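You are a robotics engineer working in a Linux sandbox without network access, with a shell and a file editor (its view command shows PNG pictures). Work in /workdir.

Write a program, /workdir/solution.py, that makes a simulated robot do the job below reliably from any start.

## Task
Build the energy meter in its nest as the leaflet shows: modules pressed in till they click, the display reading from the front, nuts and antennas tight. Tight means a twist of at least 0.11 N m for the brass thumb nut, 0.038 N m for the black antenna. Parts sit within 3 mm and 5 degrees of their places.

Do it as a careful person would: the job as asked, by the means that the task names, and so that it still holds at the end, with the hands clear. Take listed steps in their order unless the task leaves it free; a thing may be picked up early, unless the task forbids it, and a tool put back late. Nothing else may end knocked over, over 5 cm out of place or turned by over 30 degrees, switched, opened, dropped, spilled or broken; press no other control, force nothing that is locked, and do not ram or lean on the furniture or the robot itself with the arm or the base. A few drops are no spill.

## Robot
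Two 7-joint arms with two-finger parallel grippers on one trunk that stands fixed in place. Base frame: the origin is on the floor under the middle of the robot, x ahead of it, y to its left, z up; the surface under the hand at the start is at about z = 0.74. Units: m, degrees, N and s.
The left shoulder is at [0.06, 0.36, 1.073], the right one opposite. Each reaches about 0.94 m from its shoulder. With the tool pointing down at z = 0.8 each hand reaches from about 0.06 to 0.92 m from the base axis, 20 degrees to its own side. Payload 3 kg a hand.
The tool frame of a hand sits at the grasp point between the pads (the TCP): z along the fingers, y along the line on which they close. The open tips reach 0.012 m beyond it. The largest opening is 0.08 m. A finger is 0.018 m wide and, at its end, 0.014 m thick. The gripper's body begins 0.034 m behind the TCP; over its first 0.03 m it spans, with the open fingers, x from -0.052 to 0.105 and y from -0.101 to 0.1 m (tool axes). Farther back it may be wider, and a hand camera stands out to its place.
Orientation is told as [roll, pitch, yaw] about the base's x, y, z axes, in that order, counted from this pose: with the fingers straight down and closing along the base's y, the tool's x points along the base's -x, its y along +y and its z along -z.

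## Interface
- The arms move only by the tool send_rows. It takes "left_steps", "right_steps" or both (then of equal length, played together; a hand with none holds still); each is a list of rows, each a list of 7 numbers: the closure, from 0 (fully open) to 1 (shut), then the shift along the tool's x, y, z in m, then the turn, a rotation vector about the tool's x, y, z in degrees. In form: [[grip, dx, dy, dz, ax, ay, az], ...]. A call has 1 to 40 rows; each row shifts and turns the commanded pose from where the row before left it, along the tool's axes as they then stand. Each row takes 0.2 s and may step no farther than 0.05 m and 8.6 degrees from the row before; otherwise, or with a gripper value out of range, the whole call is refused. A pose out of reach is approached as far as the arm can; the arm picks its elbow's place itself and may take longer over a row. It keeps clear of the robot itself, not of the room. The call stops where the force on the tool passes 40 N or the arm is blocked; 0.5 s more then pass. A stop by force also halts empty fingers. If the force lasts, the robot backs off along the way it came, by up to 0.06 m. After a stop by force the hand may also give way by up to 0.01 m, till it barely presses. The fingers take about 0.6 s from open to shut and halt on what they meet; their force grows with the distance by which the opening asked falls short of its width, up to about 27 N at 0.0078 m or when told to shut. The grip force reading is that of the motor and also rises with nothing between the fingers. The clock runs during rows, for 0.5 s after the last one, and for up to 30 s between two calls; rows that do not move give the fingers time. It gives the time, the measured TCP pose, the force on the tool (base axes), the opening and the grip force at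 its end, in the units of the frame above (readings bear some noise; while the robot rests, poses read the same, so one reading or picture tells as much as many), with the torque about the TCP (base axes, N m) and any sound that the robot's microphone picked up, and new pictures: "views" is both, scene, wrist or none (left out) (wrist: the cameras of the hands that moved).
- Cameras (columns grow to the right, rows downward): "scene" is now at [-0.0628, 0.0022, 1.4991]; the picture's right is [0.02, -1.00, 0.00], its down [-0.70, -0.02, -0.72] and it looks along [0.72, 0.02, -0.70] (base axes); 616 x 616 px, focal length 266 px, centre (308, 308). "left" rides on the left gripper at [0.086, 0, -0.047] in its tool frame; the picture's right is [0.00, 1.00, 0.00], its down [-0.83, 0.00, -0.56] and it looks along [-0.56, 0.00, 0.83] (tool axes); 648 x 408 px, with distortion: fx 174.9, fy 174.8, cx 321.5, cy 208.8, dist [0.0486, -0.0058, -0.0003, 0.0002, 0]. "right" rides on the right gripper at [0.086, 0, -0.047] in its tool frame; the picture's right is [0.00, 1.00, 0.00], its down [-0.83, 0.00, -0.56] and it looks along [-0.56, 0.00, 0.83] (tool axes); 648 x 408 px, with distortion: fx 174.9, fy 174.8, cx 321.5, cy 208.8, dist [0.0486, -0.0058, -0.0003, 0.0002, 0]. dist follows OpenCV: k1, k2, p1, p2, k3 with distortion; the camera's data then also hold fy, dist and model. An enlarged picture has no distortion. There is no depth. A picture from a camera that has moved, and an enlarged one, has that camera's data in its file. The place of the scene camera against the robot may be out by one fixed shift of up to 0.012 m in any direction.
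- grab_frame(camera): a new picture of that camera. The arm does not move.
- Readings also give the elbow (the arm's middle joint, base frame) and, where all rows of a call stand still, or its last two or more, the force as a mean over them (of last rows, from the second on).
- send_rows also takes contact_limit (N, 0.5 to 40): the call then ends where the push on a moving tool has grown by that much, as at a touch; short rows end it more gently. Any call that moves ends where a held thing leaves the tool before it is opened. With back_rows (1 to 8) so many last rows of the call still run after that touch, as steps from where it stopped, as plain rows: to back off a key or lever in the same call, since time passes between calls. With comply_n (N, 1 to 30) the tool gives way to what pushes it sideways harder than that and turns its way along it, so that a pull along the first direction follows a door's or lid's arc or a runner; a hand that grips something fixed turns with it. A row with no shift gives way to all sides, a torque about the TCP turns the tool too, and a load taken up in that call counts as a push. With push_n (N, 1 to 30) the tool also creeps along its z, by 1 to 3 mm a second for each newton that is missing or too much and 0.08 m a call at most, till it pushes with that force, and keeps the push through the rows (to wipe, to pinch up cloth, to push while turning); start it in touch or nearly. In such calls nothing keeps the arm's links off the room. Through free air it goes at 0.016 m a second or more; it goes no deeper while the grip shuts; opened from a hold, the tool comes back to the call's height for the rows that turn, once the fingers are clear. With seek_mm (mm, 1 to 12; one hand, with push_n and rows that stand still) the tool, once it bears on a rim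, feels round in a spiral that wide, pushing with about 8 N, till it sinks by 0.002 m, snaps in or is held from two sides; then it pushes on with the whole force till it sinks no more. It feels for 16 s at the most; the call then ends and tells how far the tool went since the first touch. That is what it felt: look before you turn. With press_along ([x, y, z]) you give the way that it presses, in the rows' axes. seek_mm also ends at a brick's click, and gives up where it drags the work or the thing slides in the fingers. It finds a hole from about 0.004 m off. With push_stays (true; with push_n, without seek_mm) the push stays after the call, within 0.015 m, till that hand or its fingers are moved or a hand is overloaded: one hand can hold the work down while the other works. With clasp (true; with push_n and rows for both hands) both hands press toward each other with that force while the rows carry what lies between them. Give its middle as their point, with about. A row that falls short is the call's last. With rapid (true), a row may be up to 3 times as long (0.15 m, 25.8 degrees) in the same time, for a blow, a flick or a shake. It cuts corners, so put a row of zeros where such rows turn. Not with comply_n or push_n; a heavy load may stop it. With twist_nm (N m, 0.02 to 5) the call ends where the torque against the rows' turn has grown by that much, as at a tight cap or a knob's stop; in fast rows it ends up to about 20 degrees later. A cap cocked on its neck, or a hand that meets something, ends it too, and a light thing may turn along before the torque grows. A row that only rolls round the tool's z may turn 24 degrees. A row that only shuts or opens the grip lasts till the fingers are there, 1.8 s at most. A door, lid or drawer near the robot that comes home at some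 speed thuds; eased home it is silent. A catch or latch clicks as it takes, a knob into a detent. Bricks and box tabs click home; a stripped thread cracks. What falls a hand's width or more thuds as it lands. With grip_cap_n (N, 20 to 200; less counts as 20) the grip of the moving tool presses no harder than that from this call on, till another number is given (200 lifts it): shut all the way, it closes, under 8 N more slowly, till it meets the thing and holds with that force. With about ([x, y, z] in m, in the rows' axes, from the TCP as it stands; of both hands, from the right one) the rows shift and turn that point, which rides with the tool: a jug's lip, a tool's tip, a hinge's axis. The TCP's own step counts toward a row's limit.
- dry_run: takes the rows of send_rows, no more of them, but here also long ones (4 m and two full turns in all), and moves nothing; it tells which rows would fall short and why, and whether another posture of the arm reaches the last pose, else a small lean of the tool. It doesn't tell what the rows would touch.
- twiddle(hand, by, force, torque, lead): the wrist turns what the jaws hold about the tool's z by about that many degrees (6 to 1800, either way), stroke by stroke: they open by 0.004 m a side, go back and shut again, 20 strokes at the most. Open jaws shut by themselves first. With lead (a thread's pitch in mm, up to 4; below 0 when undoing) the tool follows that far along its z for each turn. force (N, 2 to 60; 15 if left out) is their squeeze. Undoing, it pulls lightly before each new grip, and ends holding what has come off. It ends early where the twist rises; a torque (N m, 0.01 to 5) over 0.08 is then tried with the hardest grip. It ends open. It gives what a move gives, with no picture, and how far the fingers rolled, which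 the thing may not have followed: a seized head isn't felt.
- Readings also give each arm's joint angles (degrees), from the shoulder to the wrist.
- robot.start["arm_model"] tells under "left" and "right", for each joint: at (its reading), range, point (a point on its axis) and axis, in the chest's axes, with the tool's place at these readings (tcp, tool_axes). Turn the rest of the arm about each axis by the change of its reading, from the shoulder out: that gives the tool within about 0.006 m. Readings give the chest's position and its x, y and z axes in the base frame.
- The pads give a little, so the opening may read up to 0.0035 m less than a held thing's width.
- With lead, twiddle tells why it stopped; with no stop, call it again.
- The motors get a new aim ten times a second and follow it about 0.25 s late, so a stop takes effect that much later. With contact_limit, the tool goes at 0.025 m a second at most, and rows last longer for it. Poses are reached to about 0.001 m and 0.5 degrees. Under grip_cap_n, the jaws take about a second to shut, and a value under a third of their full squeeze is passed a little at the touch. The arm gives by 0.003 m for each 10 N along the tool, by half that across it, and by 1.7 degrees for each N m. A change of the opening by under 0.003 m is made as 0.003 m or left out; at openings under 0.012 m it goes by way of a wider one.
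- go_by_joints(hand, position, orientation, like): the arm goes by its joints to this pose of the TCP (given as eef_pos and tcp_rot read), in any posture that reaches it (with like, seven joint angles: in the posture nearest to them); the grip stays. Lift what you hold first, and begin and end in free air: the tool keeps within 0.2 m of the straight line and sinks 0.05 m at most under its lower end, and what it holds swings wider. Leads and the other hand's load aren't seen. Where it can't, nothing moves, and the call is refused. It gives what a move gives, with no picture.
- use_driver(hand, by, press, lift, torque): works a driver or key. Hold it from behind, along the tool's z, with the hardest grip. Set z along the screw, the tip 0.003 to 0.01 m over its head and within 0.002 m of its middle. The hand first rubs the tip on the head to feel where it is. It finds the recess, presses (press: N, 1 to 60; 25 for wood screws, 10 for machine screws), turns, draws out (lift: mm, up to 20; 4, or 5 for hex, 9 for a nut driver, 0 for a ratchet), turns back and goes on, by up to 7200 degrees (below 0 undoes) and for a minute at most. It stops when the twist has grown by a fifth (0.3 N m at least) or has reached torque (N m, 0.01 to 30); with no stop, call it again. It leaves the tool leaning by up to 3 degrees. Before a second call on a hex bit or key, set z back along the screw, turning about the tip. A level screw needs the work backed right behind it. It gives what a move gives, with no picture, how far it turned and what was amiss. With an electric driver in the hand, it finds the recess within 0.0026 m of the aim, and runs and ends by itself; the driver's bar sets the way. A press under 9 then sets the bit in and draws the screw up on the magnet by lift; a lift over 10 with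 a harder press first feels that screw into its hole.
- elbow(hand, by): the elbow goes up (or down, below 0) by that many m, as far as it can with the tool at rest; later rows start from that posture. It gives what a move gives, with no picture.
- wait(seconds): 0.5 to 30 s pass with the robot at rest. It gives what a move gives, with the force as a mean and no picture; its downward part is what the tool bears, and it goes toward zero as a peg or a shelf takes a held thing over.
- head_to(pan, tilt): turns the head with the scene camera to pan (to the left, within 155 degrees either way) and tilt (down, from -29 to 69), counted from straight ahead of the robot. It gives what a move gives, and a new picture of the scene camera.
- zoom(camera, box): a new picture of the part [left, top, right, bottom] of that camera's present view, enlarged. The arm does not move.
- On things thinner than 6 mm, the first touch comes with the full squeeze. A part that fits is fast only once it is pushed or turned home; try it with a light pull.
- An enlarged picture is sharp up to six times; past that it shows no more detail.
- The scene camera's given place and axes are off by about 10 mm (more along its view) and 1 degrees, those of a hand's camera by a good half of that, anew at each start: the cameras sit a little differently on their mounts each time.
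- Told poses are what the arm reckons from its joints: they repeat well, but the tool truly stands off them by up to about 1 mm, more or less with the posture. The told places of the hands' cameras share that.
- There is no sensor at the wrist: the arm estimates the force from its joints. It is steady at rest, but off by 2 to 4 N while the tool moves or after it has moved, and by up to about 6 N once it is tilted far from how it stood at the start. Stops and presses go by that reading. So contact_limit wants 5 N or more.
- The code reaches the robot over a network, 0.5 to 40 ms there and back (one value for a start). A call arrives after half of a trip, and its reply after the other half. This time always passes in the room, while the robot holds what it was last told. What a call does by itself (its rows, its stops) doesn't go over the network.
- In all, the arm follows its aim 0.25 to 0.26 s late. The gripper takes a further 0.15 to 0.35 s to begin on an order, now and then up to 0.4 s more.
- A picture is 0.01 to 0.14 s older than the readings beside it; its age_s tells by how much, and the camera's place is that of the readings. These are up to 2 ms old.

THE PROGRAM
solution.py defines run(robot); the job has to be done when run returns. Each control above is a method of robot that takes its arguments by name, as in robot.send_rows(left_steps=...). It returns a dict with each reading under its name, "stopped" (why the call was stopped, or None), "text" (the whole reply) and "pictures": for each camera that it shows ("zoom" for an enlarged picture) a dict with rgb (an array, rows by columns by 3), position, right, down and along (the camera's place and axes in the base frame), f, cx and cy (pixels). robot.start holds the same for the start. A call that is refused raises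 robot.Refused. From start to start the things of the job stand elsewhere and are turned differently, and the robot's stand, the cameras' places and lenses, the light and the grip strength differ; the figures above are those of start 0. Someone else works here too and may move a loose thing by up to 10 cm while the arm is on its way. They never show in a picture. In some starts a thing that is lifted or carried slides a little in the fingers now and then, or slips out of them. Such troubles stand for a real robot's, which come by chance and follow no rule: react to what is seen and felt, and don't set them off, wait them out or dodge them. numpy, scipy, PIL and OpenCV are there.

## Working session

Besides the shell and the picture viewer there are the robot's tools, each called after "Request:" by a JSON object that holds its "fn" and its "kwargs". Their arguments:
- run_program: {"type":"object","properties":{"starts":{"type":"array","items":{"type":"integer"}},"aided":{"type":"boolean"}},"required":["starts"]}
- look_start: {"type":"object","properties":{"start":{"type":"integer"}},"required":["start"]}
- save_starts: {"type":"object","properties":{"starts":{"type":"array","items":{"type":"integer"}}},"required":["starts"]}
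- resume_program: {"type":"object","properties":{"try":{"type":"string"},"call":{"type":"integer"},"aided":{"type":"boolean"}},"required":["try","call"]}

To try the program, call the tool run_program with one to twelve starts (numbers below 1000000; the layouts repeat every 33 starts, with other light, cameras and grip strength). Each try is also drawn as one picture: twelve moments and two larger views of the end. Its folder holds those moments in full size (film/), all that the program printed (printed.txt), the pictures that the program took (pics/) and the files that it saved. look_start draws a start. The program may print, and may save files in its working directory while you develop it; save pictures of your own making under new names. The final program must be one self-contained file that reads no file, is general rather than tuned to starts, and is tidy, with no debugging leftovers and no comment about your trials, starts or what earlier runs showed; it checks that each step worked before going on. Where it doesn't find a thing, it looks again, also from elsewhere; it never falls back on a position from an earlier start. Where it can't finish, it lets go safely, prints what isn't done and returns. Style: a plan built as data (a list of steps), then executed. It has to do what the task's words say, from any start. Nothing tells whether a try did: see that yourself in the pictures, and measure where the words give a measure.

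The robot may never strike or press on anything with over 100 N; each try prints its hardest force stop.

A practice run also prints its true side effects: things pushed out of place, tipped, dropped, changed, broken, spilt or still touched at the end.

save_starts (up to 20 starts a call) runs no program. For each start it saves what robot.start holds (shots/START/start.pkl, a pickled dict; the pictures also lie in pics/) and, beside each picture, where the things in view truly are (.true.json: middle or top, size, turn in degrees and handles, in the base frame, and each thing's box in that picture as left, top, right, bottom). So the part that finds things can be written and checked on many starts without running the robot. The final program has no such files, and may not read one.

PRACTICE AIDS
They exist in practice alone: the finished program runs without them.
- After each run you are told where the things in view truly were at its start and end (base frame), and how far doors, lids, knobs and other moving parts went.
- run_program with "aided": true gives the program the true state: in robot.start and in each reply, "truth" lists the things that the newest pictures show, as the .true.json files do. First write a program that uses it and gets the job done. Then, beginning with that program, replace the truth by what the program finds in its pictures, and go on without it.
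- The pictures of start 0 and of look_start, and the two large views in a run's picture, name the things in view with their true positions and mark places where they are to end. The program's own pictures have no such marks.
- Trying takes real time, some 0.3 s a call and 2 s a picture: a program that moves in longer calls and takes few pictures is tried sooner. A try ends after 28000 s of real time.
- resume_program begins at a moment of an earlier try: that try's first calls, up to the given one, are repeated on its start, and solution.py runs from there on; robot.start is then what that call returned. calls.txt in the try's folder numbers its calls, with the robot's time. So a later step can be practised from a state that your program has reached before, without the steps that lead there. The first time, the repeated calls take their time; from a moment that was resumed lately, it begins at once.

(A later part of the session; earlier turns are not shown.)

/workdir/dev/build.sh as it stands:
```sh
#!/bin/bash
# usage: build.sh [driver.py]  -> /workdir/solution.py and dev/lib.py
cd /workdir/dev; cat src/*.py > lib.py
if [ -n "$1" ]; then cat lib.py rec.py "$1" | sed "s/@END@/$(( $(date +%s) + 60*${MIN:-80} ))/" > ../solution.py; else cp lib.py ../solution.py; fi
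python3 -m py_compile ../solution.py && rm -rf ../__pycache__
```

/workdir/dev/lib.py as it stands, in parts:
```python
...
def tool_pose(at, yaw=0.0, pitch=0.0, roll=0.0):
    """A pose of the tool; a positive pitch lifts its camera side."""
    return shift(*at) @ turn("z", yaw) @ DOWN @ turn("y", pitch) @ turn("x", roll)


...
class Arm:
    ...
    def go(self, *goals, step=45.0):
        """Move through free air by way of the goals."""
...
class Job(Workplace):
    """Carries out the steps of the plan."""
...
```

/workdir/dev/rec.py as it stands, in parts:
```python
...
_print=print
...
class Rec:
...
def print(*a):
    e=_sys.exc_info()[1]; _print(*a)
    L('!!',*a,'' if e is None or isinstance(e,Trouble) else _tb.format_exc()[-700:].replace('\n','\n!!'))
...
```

```bash
cd /workdir/dev; cat d_all.py rec.py d_cal.py; ls ../runs/025_start31 ../runs/025_start31/pics | head -80
```

```text
def run(robot):
    job=Job(Rec(robot))
    try: L('RESULT',steps(job,0,@J@)); job.withdraw()
    except _Out: pass


# ---- dev recorder
import pickle as _pk, sys as _sys, time as _time, traceback as _tb, os as _os, functools as _ft
np.set_printoptions(precision=2,suppress=True,linewidth=200)
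_log=open('log.txt','w',buffering=1); _t0=_time.time(); _R=[None]
_print=print
def L(*a): _print('%4d %4.0fs'%(_R[0].n if _R[0] else 0,_time.time()-_t0),*a,file=_log)
def D(T): return f'{T[:3,3].round(1)} y{heading(T):.1f} t{angle(T[:3,2],UP):.1f}'
def DT(T): return f'{T[:3,3].round(1)} {tool_angles(T).round(1)}'
_LIMIT=@END@; _ts=[_time.time()]
class _Out(BaseException): pass
class Rec:
    def __init__(s,robot):
        s._r=robot; s.start=robot.start; s.Refused=robot.Refused; s.n=0; s.f=open('calls.pkl','wb'); s.k=0; _R[0]=s
        _pk.dump(('start',{},s._slim(robot.start)),s.f)
    def _slim(s,r):
        r=dict(r); r['pictures']={k:{a:b for a,b in p.items() if a!='rgb'} for k,p in (r.get('pictures') or {}).items()}; return r
    def __getattr__(s,name):
        def call(**kw):
            s.n+=1
            if _time.time()>_LIMIT or _time.time()-_ts[0]>1800: L('!! TIME'); raise _Out()
            r=getattr(s._r,name)(**kw); _pk.dump((name,kw,s._slim(r)),s.f); s.f.flush()
            h=kw.get('hand') or ('left' if 'left_steps' in kw else 'right' if 'right_steps' in kw else None)
            odd=[l for l in r['text'].split('\n') if l and not l.startswith(('clock','left_','right_','left joints','right joints','chest','head pan','truth'))]
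            opts={k:v for k,v in kw.items() if not k.endswith('_steps')}
            if name=='dry_run':
                if 'short' in r['text']: L('   . dry',r['text'][:230])
            elif name=='elbow': L('   . elbow',h,r[h+'_joint angles'])
            elif name!='zoom' and h and (odd or opts and opts!={'contact_limit':9} or r['stopped']):
                L('   .',name,opts,np.array(r[h+'_eef_pos'])*1000,'F',r[h+'_contact_force'],'gap %.1f'%(r[h+'_finger_gap']*1000),'|'.join(odd).replace('the force on the tool changed by as much as was asked','touch').split('; the commanded')[0][:500])
            elif name=='wait' and odd: L('   . wait','|'.join(odd)[:300])
            return r
        return call
def keep(name,view,**more):
    d={k:v for k,v in vars(view).items() if k in ('pose','f','centre','screen','tool')}
    d['rgb']=cv2.imencode('.jpg',np.clip(view.rgb*200,0,255).round().astype(np.uint8),[1,97,cv2.IMWRITE_JPEG_SAMPLING_FACTOR,0x111111])[1]; d['white']=200; d.update(more); _pk.dump(d,open(name+'.view','wb'))
def _nm(v):
    if not hasattr(v,'name'): v.name='v%04d'%_R[0].n; _R[0].k+=1; v.name+='' if not _os.path.exists(v.name+'.view') else '_%d'%_R[0].k; keep(v.name,v)
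    return v.name
_fits=open('fits.pkl','wb')
def _rec(tag,kind,views,pose,**more):
    _pk.dump(dict(tag=tag,kind=kind,views=[_nm(v) for v in views],pose=pose,n=_R[0].n,screens=[v.screen.astype('f4') for v in views],**more),_fits); _fits.flush()
def _wrap(owner,name,after):
    f=owner[name] if isinstance(owner,dict) else getattr(owner,name)
    @_ft.wraps(f)
    def g(*a,**k):
        t=_time.time(); r=f(*a,**k); after(r,_time.time()-t,*a,**k); return r
    if isinstance(owner,dict): owner[name]=g
    else: setattr(owner,name,g)
_G=globals(); _KINDS={k:v for k,v in _G.items() if isinstance(v,Kind)}; _KINDS['PLATED']=MARKED[TRANSFORMER]
_se=seen_edges
def seen_edges(edges):
    f=_se(edges); f.kind=([n for n,k in _KINDS.items() if k.edges is edges]+['BENCH'])[0]; return f
def _kn(kind): return [n for n,k in _KINDS.items() if k is kind][0]
def _fp(r,t,views,edges_in,prior,*a,**k):
    who=_sys._getframe(2).f_code.co_name
    if who in ('locate','refine','fitted','<genexpr>'): return
    kind=getattr(edges_in,'kind',None); ax=k.get('axes',a[2] if len(a)>2 else np.eye(4))
    L('  fit',who,kind,'%.2f'%r.share,D(r.pose),'moved',(r.pose-prior)[:3,3]@ax[:3,:3],rotvec(r.pose@inv(prior))@ax[:3,:3]); _rec(who,kind,views,r.pose,prior=prior,share=r.share)
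_wrap(_G,'fit_pose',_fp)
_wrap(_G,'locate',lambda r,t,kind,view,ground,place,reach: (L('  locate',kind.name,'%.2f'%r.share,D(r.pose),'off',r.pose[:3,3]-place),_rec('locate',_kn(kind),[view],r.pose,place=place,bench=ground.bench,share=r.share)))
_wrap(_G,'refine',lambda r,t,kind,view,pose: (L('  '+_sys._getframe(2).f_code.co_name[:8].replace('look_aga','refine'),kind.name,'%.2f'%r.share,D(r.pose),'moved',(r.pose-pose)[:3,3]),_rec('refine',_kn(kind),[view],r.pose,prior=pose,share=r.share)))
_wrap(_G,'detect',lambda r,t,kind,view,ground,*a: (L('  detect',kind.name,'%.0fs'%t,' '.join('%.2f'%f.share for f in r[:STOCK[kind]+2])),[_rec('detect',_kn(kind),[view],f.pose,bench=ground.bench,share=f.share) for f in r[:STOCK[kind]]]))
_wrap(_G,'plan_move',lambda m,t,*a: L('  plan %.0fs'%t,m.arm.name,DT(a[2]@m.grasp),'>',DT(m.goal@m.grasp),'w',m.width,'last',m.last,'cost %.1f'%m.cost))
_wrap(Part,'read_mark',lambda r,t,p,*v: p.kind.mark is not None and L('  mark',p.belief))
_wrap(_G,'triangulate',lambda r,t,kind,views,pose: (L('  TRI',kind.name,len(views),'%.2f'%r.share,D(r.pose),'moved',(r.pose-pose)[:3,3],'%.0fs'%t),_rec('tri',_kn(kind),views,r.pose,prior=pose,share=r.share)))
class _P(_pk.Pickler):
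    def persistent_id(s,o): return _kn(o) if isinstance(o,Kind) else 'robot' if isinstance(o,Rec) else None
class _U(_pk.Unpickler):
    def persistent_load(s,i): return _R[0] if i=='robot' else _KINDS[i]
    def find_class(s,m,n): return _G[n] if n in ('Job','Arm','Camera','Part','Move') else super().find_class(m,n)
def _plain(o):
    if isinstance(o,(Job,Arm,Camera,Part,Move)): return o
def snap(job,tag):
    import types
    mod=_sys.modules.setdefault(__name__,types.ModuleType(__name__))
    for n in ('Job','Arm','Camera','Part','Move'): setattr(mod,n,_G[n])
    for c in [job.head]+[a.camera for a in job.arms]: c.lens={k:v for k,v in c.lens.items() if k!='rgb'}
    for p in job.loose+job.fitted: p.views=[]
    for a in job.arms: a.reply=_R[0]._slim(a.reply)
    with open(f'state_{tag}.pkl','wb') as f: _P(f).dump((_R[0].n,job))
    L('SNAP',tag,'call',_R[0].n,'rss',__import__('resource').getrusage(0).ru_maxrss//1024,'cpu %.0f'%_time.process_time())
def unsnap(path):
    n,job=_U(open(path,'rb')).load(); _R[0].n=n
    for p in job.loose+job.fitted: p.setbacks=0; p.views=[]
    for a in job.arms: a.read(_R[0].start); a.aim=a.pose.copy(); a.shunned=[]; a.straighten()
    return job

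_wrap(_G,'held_pose',lambda r,t,kind,v,q: (L('  hold',kind.name,'%.2f'%r.share,D(r.pose),'moved',(r.pose-q)[:3,3]@v.tool[:3,:3],rotvec(r.pose@inv(q))@v.tool[:3,:3]),_rec('hold',_kn(kind),[v],r.pose,prior=q,share=r.share)))
_wrap(_G,'plan_stroke',lambda r,t,arm,g,s,floor,stroke,ob: L('  STROKE',arm.name,DT(r),floor,stroke))
_wrap(_G,'plan_rough_move',lambda m,t,*a: L('  rough',*([m.arm.name,DT(a[2]@m.grasp),'cost %.1f'%m.cost] if m else [])))
_wrap(Job,'find_mat',lambda r,t,*a: L('  mat',D(r)))
_wrap(Job,'find_nest',lambda r,t,*a: L('  nest',D(r[1]),'%.2f'%heading(r[1]),'tool',DT(r[0])))
_wrap(Job,'true_up',lambda r,t,*a: L('  trued',D(r),'%.2f'%heading(r)))
_wrap(_G,'least_squares',lambda r,t,*a,**k: L('  lsq',r.x,r.fun[3:]))
_wrap(Job,'align',lambda h,t,job,*a: (setattr(job,'home',h),L('  home',DT(h))))
_wrap(Arm,'push',lambda r,t,arm,*a,**k: L('  pushed',arm.pose[:3,3],arm.force,arm.clicked))
def print(*a):
    e=_sys.exc_info()[1]; _print(*a)
    L('!!',*a,'' if e is None or isinstance(e,Trouble) else _tb.format_exc()[-700:].replace('\n','\n!!'))
def steps(job,i0,i1):
    for i,step in list(enumerate(PLAN))[i0:i1]:
        snap(job,i); L('STEP',i,step); _ts[0]=_time.time()
        if not job.carry_out(step): L('!! GAVE UP',i); return False
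    snap(job,min(i1,len(PLAN))); return True
# ---- forced drops
import random as _rnd
_chaos={'job':None,'when':lambda job:False}
_play=Arm.play
def _cplay(arm,poses,**o):
    job=_chaos['job']
    if job and job.held and arm is job.move.arm and not o and len(poses)>6 and arm.gap>3 and _chaos['when'](job):
        k=_rnd.randint(1,min(len(poses),38)-3); rows=arm.rows(poses[:k+3]); key=arm.name+'_steps'
        for row in rows[key][-3:]: row[0]=max(0.,1-(arm.gap+24)/80)
        L('  FORCED DROP',job.held.kind.name,DT(poses[k+1])); arm.read(arm.robot.send_rows(**rows))
        if not arm.reply['stopped']: arm.read(arm.robot.send_rows(**{key:[[rows[key][-1][0]]+6*[0.]]*3}))
        arm.read(arm.robot.send_rows(**{key:[[1.]+6*[0.]]*4})); arm.aim=arm.pose.copy(); arm.reply['stopped']='forced drop'
        return arm.reply
    return _play(arm,poses,**o)
Arm.play=_cplay
_STARTS={0:(0.6337,0.217),1:(0.573,0.2665),2:(0.6663,0.1604),3:(0.5159,0.2024),4:(0.6534,0.1611),5:(0.5992,0.2106),6:(0.602,0.1874),7:(0.4847,0.2525),8:(0.4778,0.0849),9:(0.5661,0.2012),10:(0.5723,0.1833),11:(0.5516,0.1627),12:(0.5715,0.1259),13:(0.4815,0.0575),14:(0.5508,0.2697),15:(0.5257,0.1451),16:(0.627,0.1709),17:(0.6403,0.2524),18:(0.5977,0.2405),19:(0.4078,0.0486)}
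def which(robot): return ([n for n,p in _STARTS.items() if np.allclose(robot.start['left_eef_pos'][:2],p,atol=0.0015)]+[None])[0]
def truths(job,name):
    r=job.head.robot.grab_frame(camera='scene')
    L('  TRUTH',[((np.array(x['centre'])*1000).round().tolist(),x['yaw'],x['tilt']) for x in r.get('truth') or [] if name in x['name']])
def run(robot):
    robot=Rec(robot); job=Job(robot)
    try:
        job.take_bearings(); job.survey()
        for arm in job.arms:
            c=job.nest[:3,3]; mid=np.degrees(np.arctan2(*(c-arm.shoulder)[1::-1]))-45*arm.side
            P=[tool_pose(c+[0,0,h],mid+y) for h,ys in ((110,(-135,-90,-45,0,45,90,135)),(230,(135,45,-45,-135))) for y in ys]
            P+=[tool_pose(c+[0,0,110],y,p) for y,p in ((0,-25),(0,25),(-90*arm.side,30),(-90*arm.side,-20))]
            for T in P:
                if arm.strain(T[None])[0]>0.9: continue
                try: job.travel(arm,T)
                except Trouble as e: L(e); continue
                arm.settle(); v=job.picture(arm,corners(job.nest@box(100,36,(0,58))))
                fit_pose([v],seen_edges(nest_edges),job.nest,[3,3,3,.5,.5,2],(3,2,1.2,.8,.6))
        job.park()
    except Exception: L(_tb.format_exc()[-900:])
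../runs/025_start31:
calls.pkl
calls.txt
film
film.png
fits.pkl
log.txt
pics
printed.txt
solution.py
state_0.pkl
v0007.view
v0007_2.view
v0015.view
v0015_4.view
v0022.view
v0026.view
v0030.view
v0034.view
v0050.view
v0050_10.view
v0058.view
v0058_12.view
v0065.view
v0069.view
v0073.view
v0077.view
v0093.view
v0093_18.view
v0101.view
v0101_20.view
v0108.view
v0112.view
v0116.view
v0120.view
v0136.view
v0136_26.view
v0144.view
v0144_28.view
v0151.view
v0155.view
v0159.view
v0163.view
v0179.view
v0179_34.view
v0187.view
v0187_36.view
v0194.view
v0199.view
v0203.view
v0207.view
v0223.view
v0223_42.view
v0231.view
v0231_44.view
v0239.view
v0243.view
v0247.view
v0251.view
v0268.view
v0268_50.view
v0276.view
v0276_52.view
v0283.view
v0287.view
v0291.view
v0295.view
v0311.view
v0311_58.view
v0319.view
v0319_60.view
v0327.view
v0332.view
v0336.view
v0340.view
v0357.view
v0357_66.view
v0365.view
v0365_68.view
v0373.view
```

```bash
cd /workdir; ls shots 2>/dev/null | wc -l; ls shots | head -50; cat runs/025_start27/printed.txt | head -60
```

```text
20
0
1
10
11
12
13
14
15
16
17
18
19
2
3
4
5
6
7
8
9
lay power board: no power board is to be seen
lay power board: no power board is to be seen
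lay power board: no power board is to be seen
press supply module: the supply module is not where it was seen
press transformer: no hand gets at the transformer where it was
solution.py:2156: UserWarning: Gimbal lock detected. Setting third angle to zero since it is not possible to uniquely determine all angles.
  _wrap(_G,'plan_move',lambda m,t,*a: L('  plan %.0fs'%t,m.arm.name,DT(a[2]@m.grasp),'>',DT(m.goal@m.grasp),'w',m.width,'last',m.last,'cost %.1f'%m.cost))
press transformer: no hand gets at the transformer where it was
press transformer: no hand gets at the transformer where it was
press transformer: no hand gets at the transformer where it was
press transformer: no hand gets at the transformer where it was
press transformer: no hand gets at the transformer where it was
press transformer: no hand gets at the transformer where it was
press transformer: no hand gets at the transformer where it was
press transformer: no hand gets at the transformer where it was
press transformer: no hand gets at the transformer where it was
press transformer: no hand gets at the transformer where it was
press transformer: no hand gets at the transformer where it was
press transformer: no hand gets at the transformer where it was
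press transformer: the transformer is not where it was seen
```

```bash
cd /workdir/dev; ls ../runs/025_start31/pics | head -30; cat ov.py | head -60; head -50 ../runs/025_start31/log.txt | cut -c1-200
```

```text
000_left.json
000_left.png
000_right.json
000_right.png
000_scene.json
000_scene.png
004_zoom.json
004_zoom.png
008_zoom.json
008_zoom.png
014_zoom.json
014_zoom.png
018_zoom.json
018_zoom.png
020_zoom.json
020_zoom.png
021_zoom.json
021_zoom.png
026_zoom.json
026_zoom.png
031_zoom.json
031_zoom.png
035_zoom.json
035_zoom.png
040_zoom.json
040_zoom.png
048_zoom.json
048_zoom.png
056_zoom.json
056_zoom.png
"""ov.py RUN COLS SIZE sel...   sel: call numbers a-b, tag or KIND names (all must match); 'raw' = no dots, 'wide' = whole picture"""
from dv import *
def fits(run):
    f=open(f'/workdir/runs/{run}/fits.pkl','rb'); out=[]
    while True:
        try: out.append(pickle.load(f))
        except (EOFError,pickle.UnpicklingError): return out
def views(run,r):
    vs=[load(f'/workdir/runs/{run}/{n}.view') for n in r['views']]
    for v,s in zip(vs,r['screens']): v.screen=s.astype(float)
    return vs
def tile(v,k,pose,size,label,raw=False,margin=1.25):
    p=v.aimed_at(pose[:3,3],k.radius*margin,k.radius*margin*2/size); return upright(v,bgr(p) if raw else drawn(p,k,pose),label)
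if __name__=='__main__':
    sel=sys.argv[4:]; ims=[]; size=int(sys.argv[3])
    for run in sys.argv[1].split(','):
      for r in fits(run):
        rng=[s for s in sel if s[0].isdigit()]; tags=[s for s in sel if s.islower() and s not in('raw','wide','last')]; kinds=[s for s in sel if s.isupper()]
        if rng and not any(int(s.split('-')[0])<=r['n']<=int(s.split('-')[-1]) for s in rng): continue
        if tags and r['tag'] not in tags or kinds and r['kind'] not in kinds or r['kind'] in (None,'BENCH'): continue
        for v in views(run,r)[-1 if 'last' in sel else 0:]:
            k=getattr(lib,r['kind']); lab=f"{r['n']} {r['tag'][:6]} {r['share']:.2f}"
            ims.append(cv2.resize(upright(v,bgr(v) if 'raw' in sel else drawn(v,k,r['pose']),lab),None,fx=size/v.rgb.shape[1],fy=size/v.rgb.shape[1]) if 'wide' in sel else tile(v,k,r['pose'],size,lab,'raw' in sel))
    mont(ims,int(sys.argv[2]),rot=False); print(len(ims))
   0    0s SNAP 0 call 0 rss 103 cpu 0
   0    0s STEP 0 take bearings
   7   10s   fit calibrate None 0.87 [-1.1  4.4  9.8] y0.3 t0.4 moved [-1.11  4.36  9.78] [ 0.21 -0.32  0.26]
  15   20s   fit calibrate None 0.60 [-4.   1.2  5. ] y0.1 t0.3 moved [-4.04  1.24  5.03] [0.01 0.28 0.07]
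  18   33s   mat [672.1   0.9 756.9] y-0.1 t0.6
  22   41s   fit find_nest NEST 0.88 [696.1 -12.2 757.6] y-89.8 t0.0 moved [0.   0.01 0.04] [-0.   -0.   -0.04]
  22   41s   nest [696.1 -12.2 757.6] y-89.8 t0.0 -89.81 tool [ 672.9   27.8 1020. ] [-89.9   0.1   0.3]
  26   45s   fit find_nest NEST 0.92 [694.9 -11.5 756.2] y-89.8 t0.3 moved [-0.04 -0.03 -0.47] [-0.31  0.    0.01]
  26   45s   nest [694.9 -11.5 756.2] y-89.8 t0.3 -89.81 tool [674.4 -73.3 949.5] [-109.7    0.1    0. ]
  30   49s   fit find_nest NEST 0.91 [695.7 -11.  757.1] y-89.8 t0.3 moved [ 0.08 -0.18 -0.65] [-0.21 -0.15  0.  ]
  30   49s   nest [695.7 -11.  757.1] y-89.8 t0.3 -89.78 tool [696.4  39.6 907.1] [-90.    0.1  -0.1]
  34   54s   fit find_nest NEST 0.85 [696.1  -9.9 757. ] y-89.8 t0.2 moved [ 0.1   0.04 -0.13] [ 0.12 -0.15  0.06]
  34   54s   nest [696.1  -9.9 757. ] y-89.8 t0.2 -89.78 tool [644.5 -12.3 907.1] [-0.3 -0.1 -0.1]
  34   54s   lsq [ 0.11  0.29  0.17 -0.81  1.9  -0.93 -0.14] [-0.4  -0.5  -0.38  0.01  0.04 -0.1   0.08  0.37  0.36  0.39 -0.2   0.04  0.31  0.11  0.02  0.08  0.69  0.05]
  34   54s   trued [695.3 -10.3 739.7] y0.0 t0.0 0.05
  37   58s    . elbow left [-10.2, -29.5, -5.7, 159.2, -3.3, 50.2, -12.9]
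  41   63s !! take bearings: the nest is not to be seen 
  50   79s   fit calibrate None 0.99 [-1.2  4.1 10. ] y0.2 t0.3 moved [-1.2   4.15  9.96] [ 0.01 -0.27  0.22]
  58   97s   fit calibrate None 0.64 [-4.5  2.1  4.5] y-0.2 t0.8 moved [-4.54  2.08  4.53] [ 0.63  0.47 -0.24]
  61  116s   mat [671.7   0.9 757. ] y-0.1 t0.6
  65  126s   fit find_nest NEST 0.89 [695.9 -11.2 756.8] y-89.9 t0.0 moved [ 0.01 -0.   -0.02] [-0.    0.    0.01]
  65  126s   nest [695.9 -11.2 756.8] y-89.9 t0.0 -89.85 tool [ 671.6   27.6 1019.6] [-90.1   0.    0.2]
  69  129s   fit find_nest NEST 0.93 [695.2 -10.6 756.5] y-89.9 t0.1 moved [-0.01  0.01 -0.14] [-0.1   0.02  0.02]
  69  129s   nest [695.2 -10.6 756.5] y-89.9 t0.1 -89.86 tool [673.1 -72.5 949. ] [-110.2    0.1    0. ]
  73  133s   fit find_nest NEST 0.95 [695.8 -10.5 756.9] y-89.8 t0.1 moved [ 0.02 -0.08 -0.22] [-0.06 -0.04  0.  ]
  73  133s   nest [695.8 -10.5 756.9] y-89.8 t0.1 -89.80 tool [696.2  40.4 906.7] [-90.2  -0.1  -0.2]
  77  138s   fit find_nest NEST 0.85 [695.5 -10.  756.7] y-89.9 t0.1 moved [-0.07  0.02  0.08] [0.06 0.12 0.02]
  77  138s   nest [695.5 -10.  756.7] y-89.9 t0.1 -89.86 tool [644.4 -10.7 905.8] [ 0.3 -0.  -0. ]
  77  138s   lsq [ 0.05  0.05  0.18 -0.49  0.83 -0.1  -0.16] [-0.16 -0.13 -0.24 -0.17  0.27 -0.1   0.24  0.04  0.32 -0.06  0.04  0.19 -0.07  0.09 -0.07  0.04  0.82 -0.09]
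  77  138s   trued [695.4 -10.4 739.7] y-0.0 t0.0 -0.02
  80  142s    . elbow left [-4.5, -29.8, -11.6, 158.9, -7.4, 50.7, -9.8]
  84  147s !! take bearings: the nest is not to be seen 
  93  161s   fit calibrate None 0.99 [-1.5  3.9 10.1] y0.1 t0.2 moved [-1.5   3.89 10.09] [-0.14 -0.12  0.13]
 101  178s   fit calibrate None 0.56 [-3.9  1.7  5.4] y-0.2 t0.3 moved [-3.93  1.73  5.45] [ 0.23  0.12 -0.15]
 104  198s   mat [671.6   0.9 757.3] y-0.1 t0.6
 108  207s   fit find_nest NEST 0.88 [695.5 -10.2 757.4] y-90.0 t0.0 moved [ 0.01  0.02 -0.12] [0. 0. 0.]
 108  207s   nest [695.5 -10.2 757.4] y-90.0 t0.0 -89.96 tool [ 671.1   27.8 1020.3] [-90.1   0.   -0. ]
 112  212s   fit find_nest NEST 0.94 [695.3 -10.5 756.1] y-90.0 t0.2 moved [ 0.   -0.13 -0.7 ] [-0.24 -0.01  0.01]
 112  212s   nest [695.3 -10.5 756.1] y-90.0 t0.2 -90.03 tool [673.  -71.7 950.3] [-110.1   -0.1    0.4]
 116  216s   fit find_nest NEST 0.93 [695.4 -10.2 756.9] y-90.0 t0.0 moved [ 0.01  0.01 -0.  ] [ 0.03 -0.02 -0.  ]
 116  216s   nest [695.4 -10.2 756.9] y-90.0 t0.0 -89.97 tool [694.7  41.3 907.3] [-90.   -0.1   0.1]
 120  221s   fit find_nest NEST 0.85 [695.2 -10.5 756.6] y-90.0 t0.2 moved [-0.1   0.02  0.13] [ 0.02  0.21 -0.01]
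 120  221s   nest [695.2 -10.5 756.6] y-90.0 t0.2 -90.01 tool [643.6 -10.7 907.1] [ 0.  -0.2  0.1]
 120  221s   lsq [ 0.02  0.01 -0.02 -0.3  -0.16 -0.87 -0.03] [-0.09 -0.15 -1.15 -1.11  0.05 -0.13  0.26  0.56  0.9   0.18  0.    0.17 -0.16 -0.36  0.08 -0.01  1.08 -0.04]
 120  221s   trued [695.2 -10.4 739.6] y0.0 t0.0 0.01
 123  225s    . elbow left [3.4, -30.9, -19.8, 158.7, -12.8, 51.5, -5.7]
 127  230s !! take bearings: the nest is not to be seen 
 136  245s   fit calibrate None 0.99 [-1.4  3.9 10. ] y0.1 t0.2 moved [-1.42  3.91 10.04] [-0.13 -0.16  0.14]
 144  262s   fit calibrate None 0.60 [-3.8  1.8  5.3] y-0.1 t0.3 moved [-3.84  1.83  5.34] [ 0.27  0.1  -0.13]
 147  280s   mat [671.7   0.9 757.1] y-0.1 t0.6
```

Request:
{"fn": "save_starts", "kwargs": {"starts": [990,991,992,993,994,995,996,997,998,999,1000,1001,1002,1003,1004,1005,1006,1007,1008,1009]}}

```text
shots/990: start.pkl, pics/000_scene.true.json, pics/000_right.true.json, pics/000_left.true.json
shots/991: start.pkl, pics/000_scene.true.json, pics/000_right.true.json, pics/000_left.true.json
shots/992: start.pkl, pics/000_scene.true.json, pics/000_right.true.json, pics/000_left.true.json
shots/993: start.pkl, pics/000_scene.true.json, pics/000_right.true.json, pics/000_left.true.json
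shots/994: start.pkl, pics/000_scene.true.json, pics/000_right.true.json, pics/000_left.true.json
shots/995: start.pkl, pics/000_scene.true.json, pics/000_right.true.json, pics/000_left.true.json
shots/996: start.pkl, pics/000_scene.true.json, pics/000_right.true.json, pics/000_left.true.json
shots/997: start.pkl, pics/000_scene.true.json, pics/000_right.true.json, pics/000_left.true.json
shots/998: start.pkl, pics/000_scene.true.json, pics/000_right.true.json, pics/000_left.true.json
shots/999: start.pkl, pics/000_scene.true.json, pics/000_right.true.json, pics/000_left.true.json
shots/1000: start.pkl, pics/000_scene.true.json, pics/000_right.true.json, pics/000_left.true.json
shots/1001: start.pkl, pics/000_scene.true.json, pics/000_right.true.json, pics/000_left.true.json
shots/1002: start.pkl, pics/000_scene.true.json, pics/000_right.true.json, pics/000_left.true.json
shots/1003: start.pkl, pics/000_scene.true.json, pics/000_right.true.json, pics/000_left.true.json
shots/1004: start.pkl, pics/000_scene.true.json, pics/000_right.true.json, pics/000_left.true.json
shots/1005: start.pkl, pics/000_scene.true.json, pics/000_right.true.json, pics/000_left.true.json
shots/1006: start.pkl, pics/000_scene.true.json, pics/000_right.true.json, pics/000_left.true.json
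shots/1007: start.pkl, pics/000_scene.true.json, pics/000_right.true.json, pics/000_left.true.json
shots/1008: start.pkl, pics/000_scene.true.json, pics/000_right.true.json, pics/000_left.true.json
shots/1009: start.pkl, pics/000_scene.true.json, pics/000_right.true.json, pics/000_left.true.json
```

```bash
cd /workdir/dev; cat > t_ex.py <<'E'
import glob,cv2,numpy as np,os,sys
rows=[]
for d in sorted(glob.glob('/workdir/shots/*'),key=lambda d:int(d.split('/')[-1]))+sorted(glob.glob('/workdir/runs/025_*')):
    s=d.split('/')[-1]; out=s.ljust(12)
    for c in ('scene','left','right'):
        im=cv2.imread(f'{d}/pics/000_{c}.png')
        out+=' | %3d %4.0f%% %3d'%(im.mean(),100*(im.min(2)>=250).mean(),np.median(im))
    print(out)
E
./p t_ex.py; cat ../runs/025_start31/pics/000_right.json; cat ../runs/025_start31/pics/014_zoom.json
```

```text
0            | 159    2% 178 | 120    0% 129 | 143    0% 150
1            | 138    1% 147 | 127    0% 134 | 124    0% 128
2            | 122    1% 132 | 125    0% 128 | 134    0% 133
3            | 138    1% 150 | 123    0% 130 | 132    0% 134
4            | 159    8% 166 | 158    1% 176 | 129    0% 134
5            | 128    0% 133 | 131    0% 139 | 136    0% 141
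6            | 137    0% 151 | 131    0% 144 | 149    0% 155
7            | 116    0% 119 | 141    0% 148 | 110    0% 113
8            | 148    0% 163 | 130    0% 134 | 113    0% 117
9            | 133    0% 143 | 152    2% 163 | 127    0% 125
10           | 149    1% 167 | 134    0% 145 | 131    0% 134
11           | 133    1% 134 | 112    0% 124 | 109    0% 114
12           | 150    1% 170 | 126    0% 131 | 134    0% 138
13           | 147    1% 166 | 133    0% 147 | 121    0% 129
14           | 120    0% 123 | 146    0% 157 | 135    0% 140
15           | 126    0% 142 | 130    0% 140 | 124    0% 129
16           | 128    0% 146 | 108    0% 116 | 107    0% 112
17           | 166    4% 185 | 133    0% 141 | 131    0% 134
18           | 138    0% 155 | 104    0% 107 | 113    0% 117
19           | 124    0% 134 | 154    0% 166 | 122    0% 124
990          | 151    1% 167 | 141    1% 148 | 128    0% 132
991          | 136    0% 149 | 140    0% 153 | 124    0% 131
992          | 128    0% 148 | 130    0% 137 | 144    0% 150
993          | 110    0% 109 | 119    0% 132 | 101    0% 106
994          | 147    1% 159 | 116    0% 124 | 140    0% 145
995          | 134    1% 149 | 102    0% 105 | 107    0% 111
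996          | 133    1% 149 | 123    0% 129 | 124    0% 128
997          | 143    1% 159 | 129    0% 132 | 130    0% 133
998          | 161    3% 178 | 146    0% 159 | 135    0% 142
999          | 140    1% 158 | 126    0% 136 | 125    0% 130
1000         | 139    0% 155 | 128    0% 141 | 133    0% 138
1001         | 134    1% 135 | 131    0% 138 | 131    0% 137
1002         | 117    0% 128 | 100    0% 103 | 111    0% 114
1003         | 135    1% 149 | 145    0% 157 | 138    0% 137
1004         | 124    0% 123 | 128    0% 133 | 121    0% 124
1005         | 161    9% 180 | 137    0% 147 | 141    0% 146
1006         | 105    0% 116 | 118    0% 123 | 125    0% 127
1007         | 126    0% 140 | 121    0% 125 | 111    0% 115
1008         | 138    1% 148 | 150    0% 154 | 161    3% 162
1009         | 104    0% 114 | 116    0% 119 | 109    0% 113
025_start20  | 128    1% 146 | 127    0% 134 | 111    0% 119
025_start21  | 129    0% 142 | 121    0% 130 | 115    0% 118
025_start22  | 146    3% 150 | 170    4% 182 | 141    0% 149
025_start23  | 128    1% 128 | 137    0% 145 | 117    0% 120
025_start24  | 119    0% 132 | 125    0% 129 | 122    0% 130
025_start25  | 145    3% 158 | 117    0% 122 | 122    0% 124
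025_start26  | 131    1% 146 | 136    0% 147 | 127    0% 133
025_start27  | 127    0% 137 | 118    0% 124 | 111    0% 110
025_start28  | 147    1% 154 | 156    0% 154 | 139    0% 138
025_start29  | 142    0% 162 | 133    0% 148 | 130    0% 135
025_start30  | 133    0% 139 | 120    0% 133 | 118    0% 124
025_start31  | 148    1% 165 | 124    0% 133 | 242   76% 255
{"position": [0.4134, -0.3818, 1.0338], "right": [-0.0015, 1.0, -0.0001], "down": [0.827, 0.0013, 0.5622], "along": [0.5622, 0.0007, -0.827], "f": 174.9, "cx": 321.5, "cy": 208.8, "fy": 174.8, "dist": [0.0486, -0.0058, -0.0003, 0.0002, 0], "model": "radial", "age_s": 0.032}{"position": [0.4691, -0.2003, 1.083], "right": [-0.0002, 1.0, 0.0017], "down": [0.9971, -0.0, 0.0758], "along": [0.0758, 0.0017, -0.9971], "f": 267.9, "cx": 324.1, "cy": 104.9, "age_s": 0.032}
```

```bash
cd /workdir/dev; cat > /tmp/a.py <<'E'
import cv2,numpy as np
R='/workdir/runs/025_start31/pics/'
import glob
fs=[R+'000_right.png','/workdir/shots/1008/pics/000_right.png',R+'014_zoom.png',R+'018_zoom.png']+sorted(glob.glob(R+'*_zoom.png'))[10:12]
ims=[cv2.resize(cv2.imread(f),(648,408)) for f in fs]
cv2.imwrite('/tmp/m.png',np.vstack([np.hstack(ims[i:i+2]) for i in (0,2,4)]))
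print(fs)
E
./p /tmp/a.py; cat ../runs/025_start31/calls.txt | sed -n 36,45p | cut -c1-200
```

```text
['/workdir/runs/025_start31/pics/000_right.png', '/workdir/shots/1008/pics/000_right.png', '/workdir/runs/025_start31/pics/014_zoom.png', '/workdir/runs/025_start31/pics/018_zoom.png', '/workdir/runs/025_start31/pics/048_zoom.png', '/workdir/runs/025_start31/pics/056_zoom.png']
36 42.2 s send_rows
37 43.6 s elbow
38 43.6 s dry_run
39 47.3 s send_rows
40 48.3 s wait
41 48.4 s zoom
42 49.5 s wait
43 50.2 s send_rows
44 52.5 s send_rows
45 54.9 s send_rows
```

View /tmp/m.png

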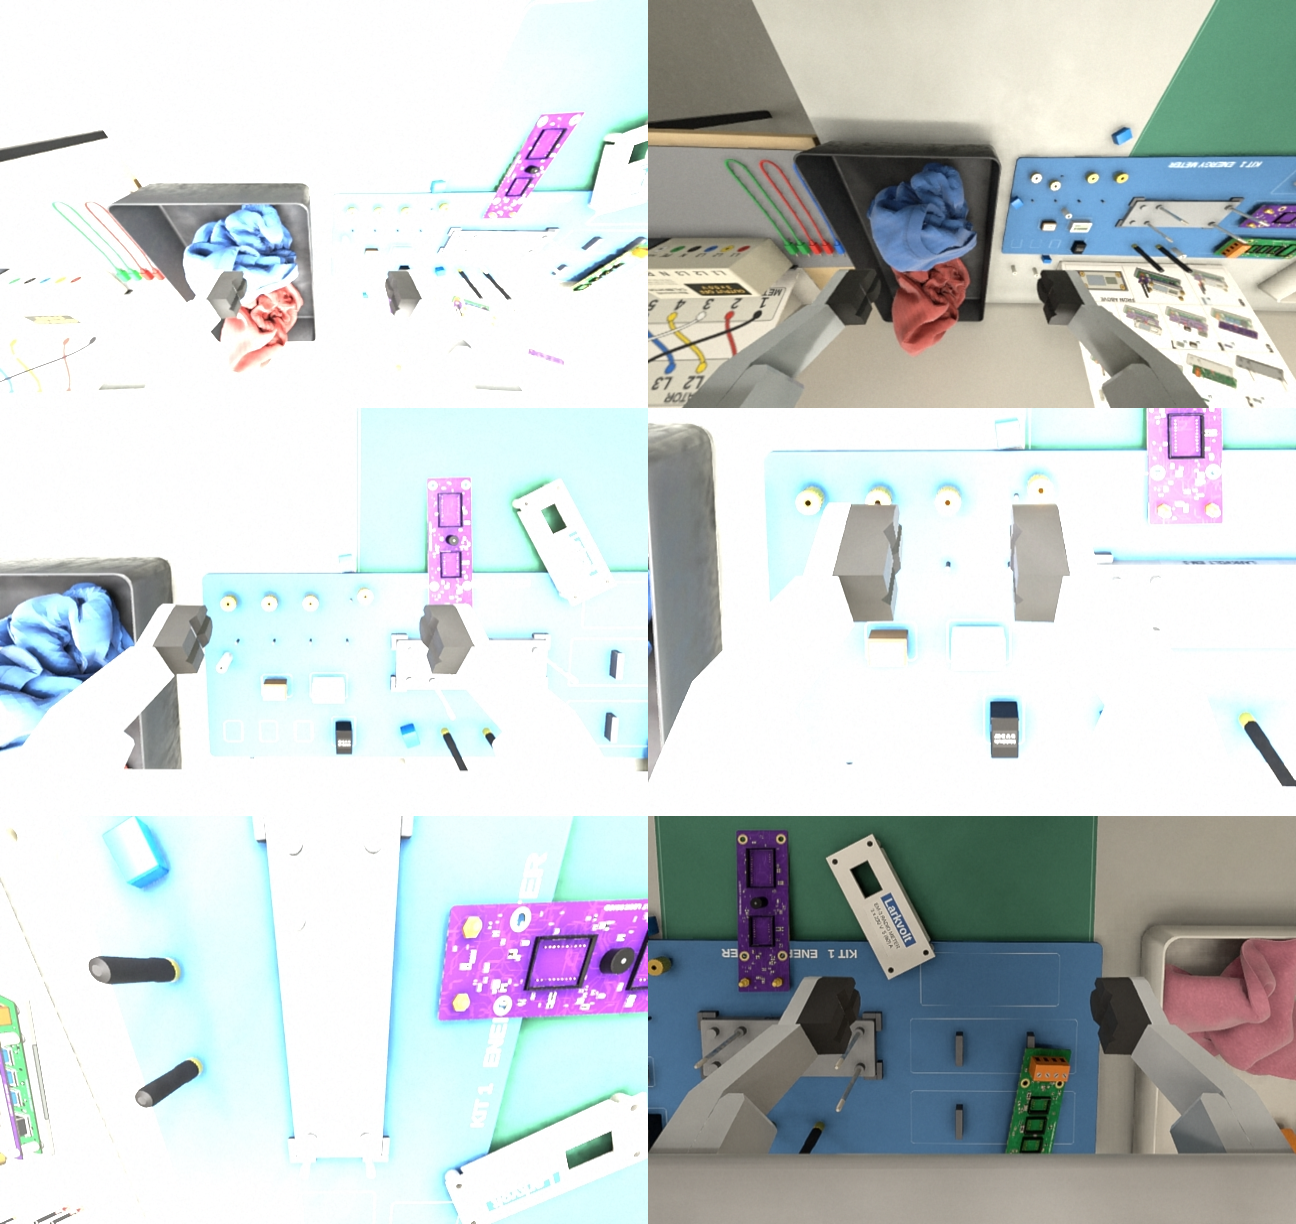

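Request:
{"fn": "save_starts", "kwargs": {"starts": [1010,1011,1012,1013,1014,1015,1016,1017,1018,1019,1020,1021,1054,1087,1120,1153,1186,1219,1252,1285]}}

```text
shots/1010: start.pkl, pics/000_scene.true.json, pics/000_right.true.json, pics/000_left.true.json
shots/1011: start.pkl, pics/000_scene.true.json, pics/000_right.true.json, pics/000_left.true.json
shots/1012: start.pkl, pics/000_scene.true.json, pics/000_right.true.json, pics/000_left.true.json
shots/1013: start.pkl, pics/000_scene.true.json, pics/000_right.true.json, pics/000_left.true.json
shots/1014: start.pkl, pics/000_scene.true.json, pics/000_right.true.json, pics/000_left.true.json
shots/1015: start.pkl, pics/000_scene.true.json, pics/000_right.true.json, pics/000_left.true.json
shots/1016: start.pkl, pics/000_scene.true.json, pics/000_right.true.json, pics/000_left.true.json
shots/1017: start.pkl, pics/000_scene.true.json, pics/000_right.true.json, pics/000_left.true.json
shots/1018: start.pkl, pics/000_scene.true.json, pics/000_right.true.json, pics/000_left.true.json
shots/1019: start.pkl, pics/000_scene.true.json, pics/000_right.true.json, pics/000_left.true.json
shots/1020: start.pkl, pics/000_scene.true.json, pics/000_right.true.json, pics/000_left.true.json
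shots/1021: start.pkl, pics/000_scene.true.json, pics/000_right.true.json, pics/000_left.true.json
shots/1054: start.pkl, pics/000_scene.true.json, pics/000_right.true.json, pics/000_left.true.json
shots/1087: start.pkl, pics/000_scene.true.json, pics/000_right.true.json, pics/000_left.true.json
shots/1120: start.pkl, pics/000_scene.true.json, pics/000_right.true.json, pics/000_left.true.json
shots/1153: start.pkl, pics/000_scene.true.json, pics/000_right.true.json, pics/000_left.true.json
shots/1186: start.pkl, pics/000_scene.true.json, pics/000_right.true.json, pics/000_left.true.json
shots/1219: start.pkl, pics/000_scene.true.json, pics/000_right.true.json, pics/000_left.true.json
shots/1252: start.pkl, pics/000_scene.true.json, pics/000_right.true.json, pics/000_left.true.json
shots/1285: start.pkl, pics/000_scene.true.json, pics/000_right.true.json, pics/000_left.true.json
```

```bash
cd /workdir/dev; ./p t_ex.py | sed -n 41,60p; for s in 1021 1054 1087 1120 1153; do cat ../shots/$s/pics/000_right.json | cut -c1-130; echo; done
```

```text
1010         | 150    2% 166 | 121    0% 127 | 129    0% 133
1011         | 110    0% 120 | 137    0% 143 | 134    0% 134
1012         | 133    1% 142 | 118    0% 128 | 129    0% 135
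1013         | 133    0% 149 | 121    0% 128 | 131    0% 134
1014         | 128    0% 142 | 130    0% 134 | 128    0% 129
1015         | 132    0% 140 | 123    0% 128 | 124    0% 130
1016         | 141    2% 159 | 157    1% 165 | 131    0% 137
1017         | 123    0% 141 | 133    0% 140 | 108    0% 114
1018         | 128    0% 142 | 116    0% 123 | 119    0% 126
1019         | 148    2% 155 | 127    0% 137 | 131    0% 137
1020         | 125    0% 123 | 135    0% 137 | 129    0% 134
1021         | 141    1% 158 | 124    0% 139 | 110    0% 110
1054         | 125    0% 143 | 122    0% 130 | 138    0% 142
1087         | 167    3% 184 | 129    0% 140 | 132    0% 138
1120         | 162    4% 184 | 141    0% 153 | 143    0% 143
1153         | 144    1% 161 | 139    0% 152 | 133    0% 137
1186         | 121    0% 136 |  90    0%  97 | 118    0% 121
1219         | 147    2% 161 | 129    0% 143 | 119    0% 129
1252         | 177    7% 201 | 133    0% 142 | 137    0% 141
1285         | 149    4% 164 | 144    0% 161 | 126    0% 131
{"position": [0.3637, -0.3477, 1.1179], "right": [0.0004, 1.0, -0.0008], "down": [0.828, 0.0001, 0.5608], "along": [0.5608, -0.000

{"position": [0.3986, -0.3981, 1.0653], "right": [-0.0012, 1.0, -0.0004], "down": [0.8274, 0.0013, 0.5617], "along": [0.5617, 0.00

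{"position": [0.4091, -0.3517, 1.0747], "right": [0.0015, 1.0, -0.0005], "down": [0.8272, -0.0009, 0.5619], "along": [0.5619, -0.0

{"position": [0.4316, -0.3328, 1.0653], "right": [-0.0, 1.0, 0.0016], "down": [0.8251, -0.0009, 0.565], "along": [0.565, 0.0013, -

{"position": [0.4316, -0.408, 1.0438], "right": [-0.0027, 1.0, -0.0013], "down": [0.8271, 0.003, 0.562], "along": [0.562, 0.0005, 
```

```bash
cd /workdir/dev; cat > d_ex.py <<'E'
def run(robot):
    robot=Rec(robot); job=Job(robot); arm=job.arms[1]
    def st(tag,p): _print(tag,p['rgb'].mean().round(1),(p['rgb'].min(2)>250).mean().round(2))
    for i in range(3): st('grab',robot.grab_frame(camera='right')['pictures']['right'])
    arm.go(tool_pose((520,-200,1000),0,30))
    for i in range(4): st('grab2',robot.grab_frame(camera='right')['pictures']['right'])
    st('views',robot.send_rows(right_steps=[[0,0,0,0,0,0,0]]*3,views='wrist')['pictures']['right'])
    robot.wait(seconds=20)
    st('grab3',robot.grab_frame(camera='right')['pictures']['right'])
    _print(robot.grab_frame(camera='right')['text'][-600:])
E
MIN=10 ./build.sh d_ex.py
```

```text
(no output)
```

Request:
{"fn": "run_program", "kwargs": {"starts": [31]}}

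```text
start 31: the program ran to its end; ended at 24 s after 12 calls; force stops 0; side effects: none; picture: runs/028_start31/film.png
truly, at the start (base frame, m): green power board middle [0.784, 0.267, 0.765], turned 170.0 degrees; purple logic board middle [0.541, -0.038, 0.752], turned 1.0 degrees; white meter cover middle [0.533, 0.097, 0.753], turned 28.0 degrees; cream spacer middle [0.882, -0.25, 0.752], turned 129.0 degrees; cream spacer middle [0.688, -0.328, 0.76], turned -156.0 degrees; cream spacer middle [0.849, -0.093, 0.752], turned -84.0 degrees; cream spacer middle [0.847, -0.3, 0.746], turned -90.0 degrees; black supply module middle [0.797, -0.175, 0.756], turned -90.0 degrees; blue transformer middle [0.56, -0.171, 0.747], turned -8.0 degrees; blue transformer middle [0.922, -0.253, 0.747], turned -169.0 degrees; blue transformer middle [0.795, -0.087, 0.755], turned 112.0 degrees; display module middle [0.73, -0.195, 0.754], turned -90.0 degrees; brown radio module middle [0.73, -0.265, 0.754], turned -90.0 degrees; brass thumb nut middle [0.601, -0.148, 0.754], turned -54.0 degrees; brass thumb nut middle [0.61, -0.217, 0.754], turned -90.0 degrees; brass thumb nut middle [0.61, -0.269, 0.754], turned -90.0 degrees
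truly, at the end (base frame, m): green power board middle [0.784, 0.267, 0.765], turned 170.0 degrees; purple logic board middle [0.541, -0.038, 0.752], turned 1.0 degrees; white meter cover middle [0.533, 0.097, 0.753], turned 28.0 degrees; cream spacer middle [0.882, -0.25, 0.752], turned 129.0 degrees; cream spacer middle [0.688, -0.328, 0.76], turned -156.0 degrees; cream spacer middle [0.849, -0.093, 0.752], turned -84.0 degrees; cream spacer middle [0.847, -0.3, 0.746], turned -90.0 degrees; black supply module middle [0.797, -0.175, 0.756], turned -90.0 degrees; blue transformer middle [0.56, -0.171, 0.747], turned -8.0 degrees; blue transformer middle [0.922, -0.253, 0.747], turned -169.0 degrees; blue transformer middle [0.795, -0.087, 0.755], turned 112.0 degrees; display module middle [0.73, -0.195, 0.754], turned -90.0 degrees; brown radio module middle [0.73, -0.265, 0.754], turned -90.0 degrees; brass thumb nut middle [0.601, -0.148, 0.754], turned -54.0 degrees; brass thumb nut middle [0.61, -0.217, 0.754], turned -90.0 degrees; brass thumb nut middle [0.61, -0.269, 0.754], turned -90.0 degrees
grab 243.2 0.79
grab 239.4 0.66
grab 239.8 0.67
grab2 224.3 0.5
grab2 225.7 0.53
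grab2 227.0 0.55
grab2 226.6 0.54
views 228.3 0.58
grab3 224.8 0.51
taken
```

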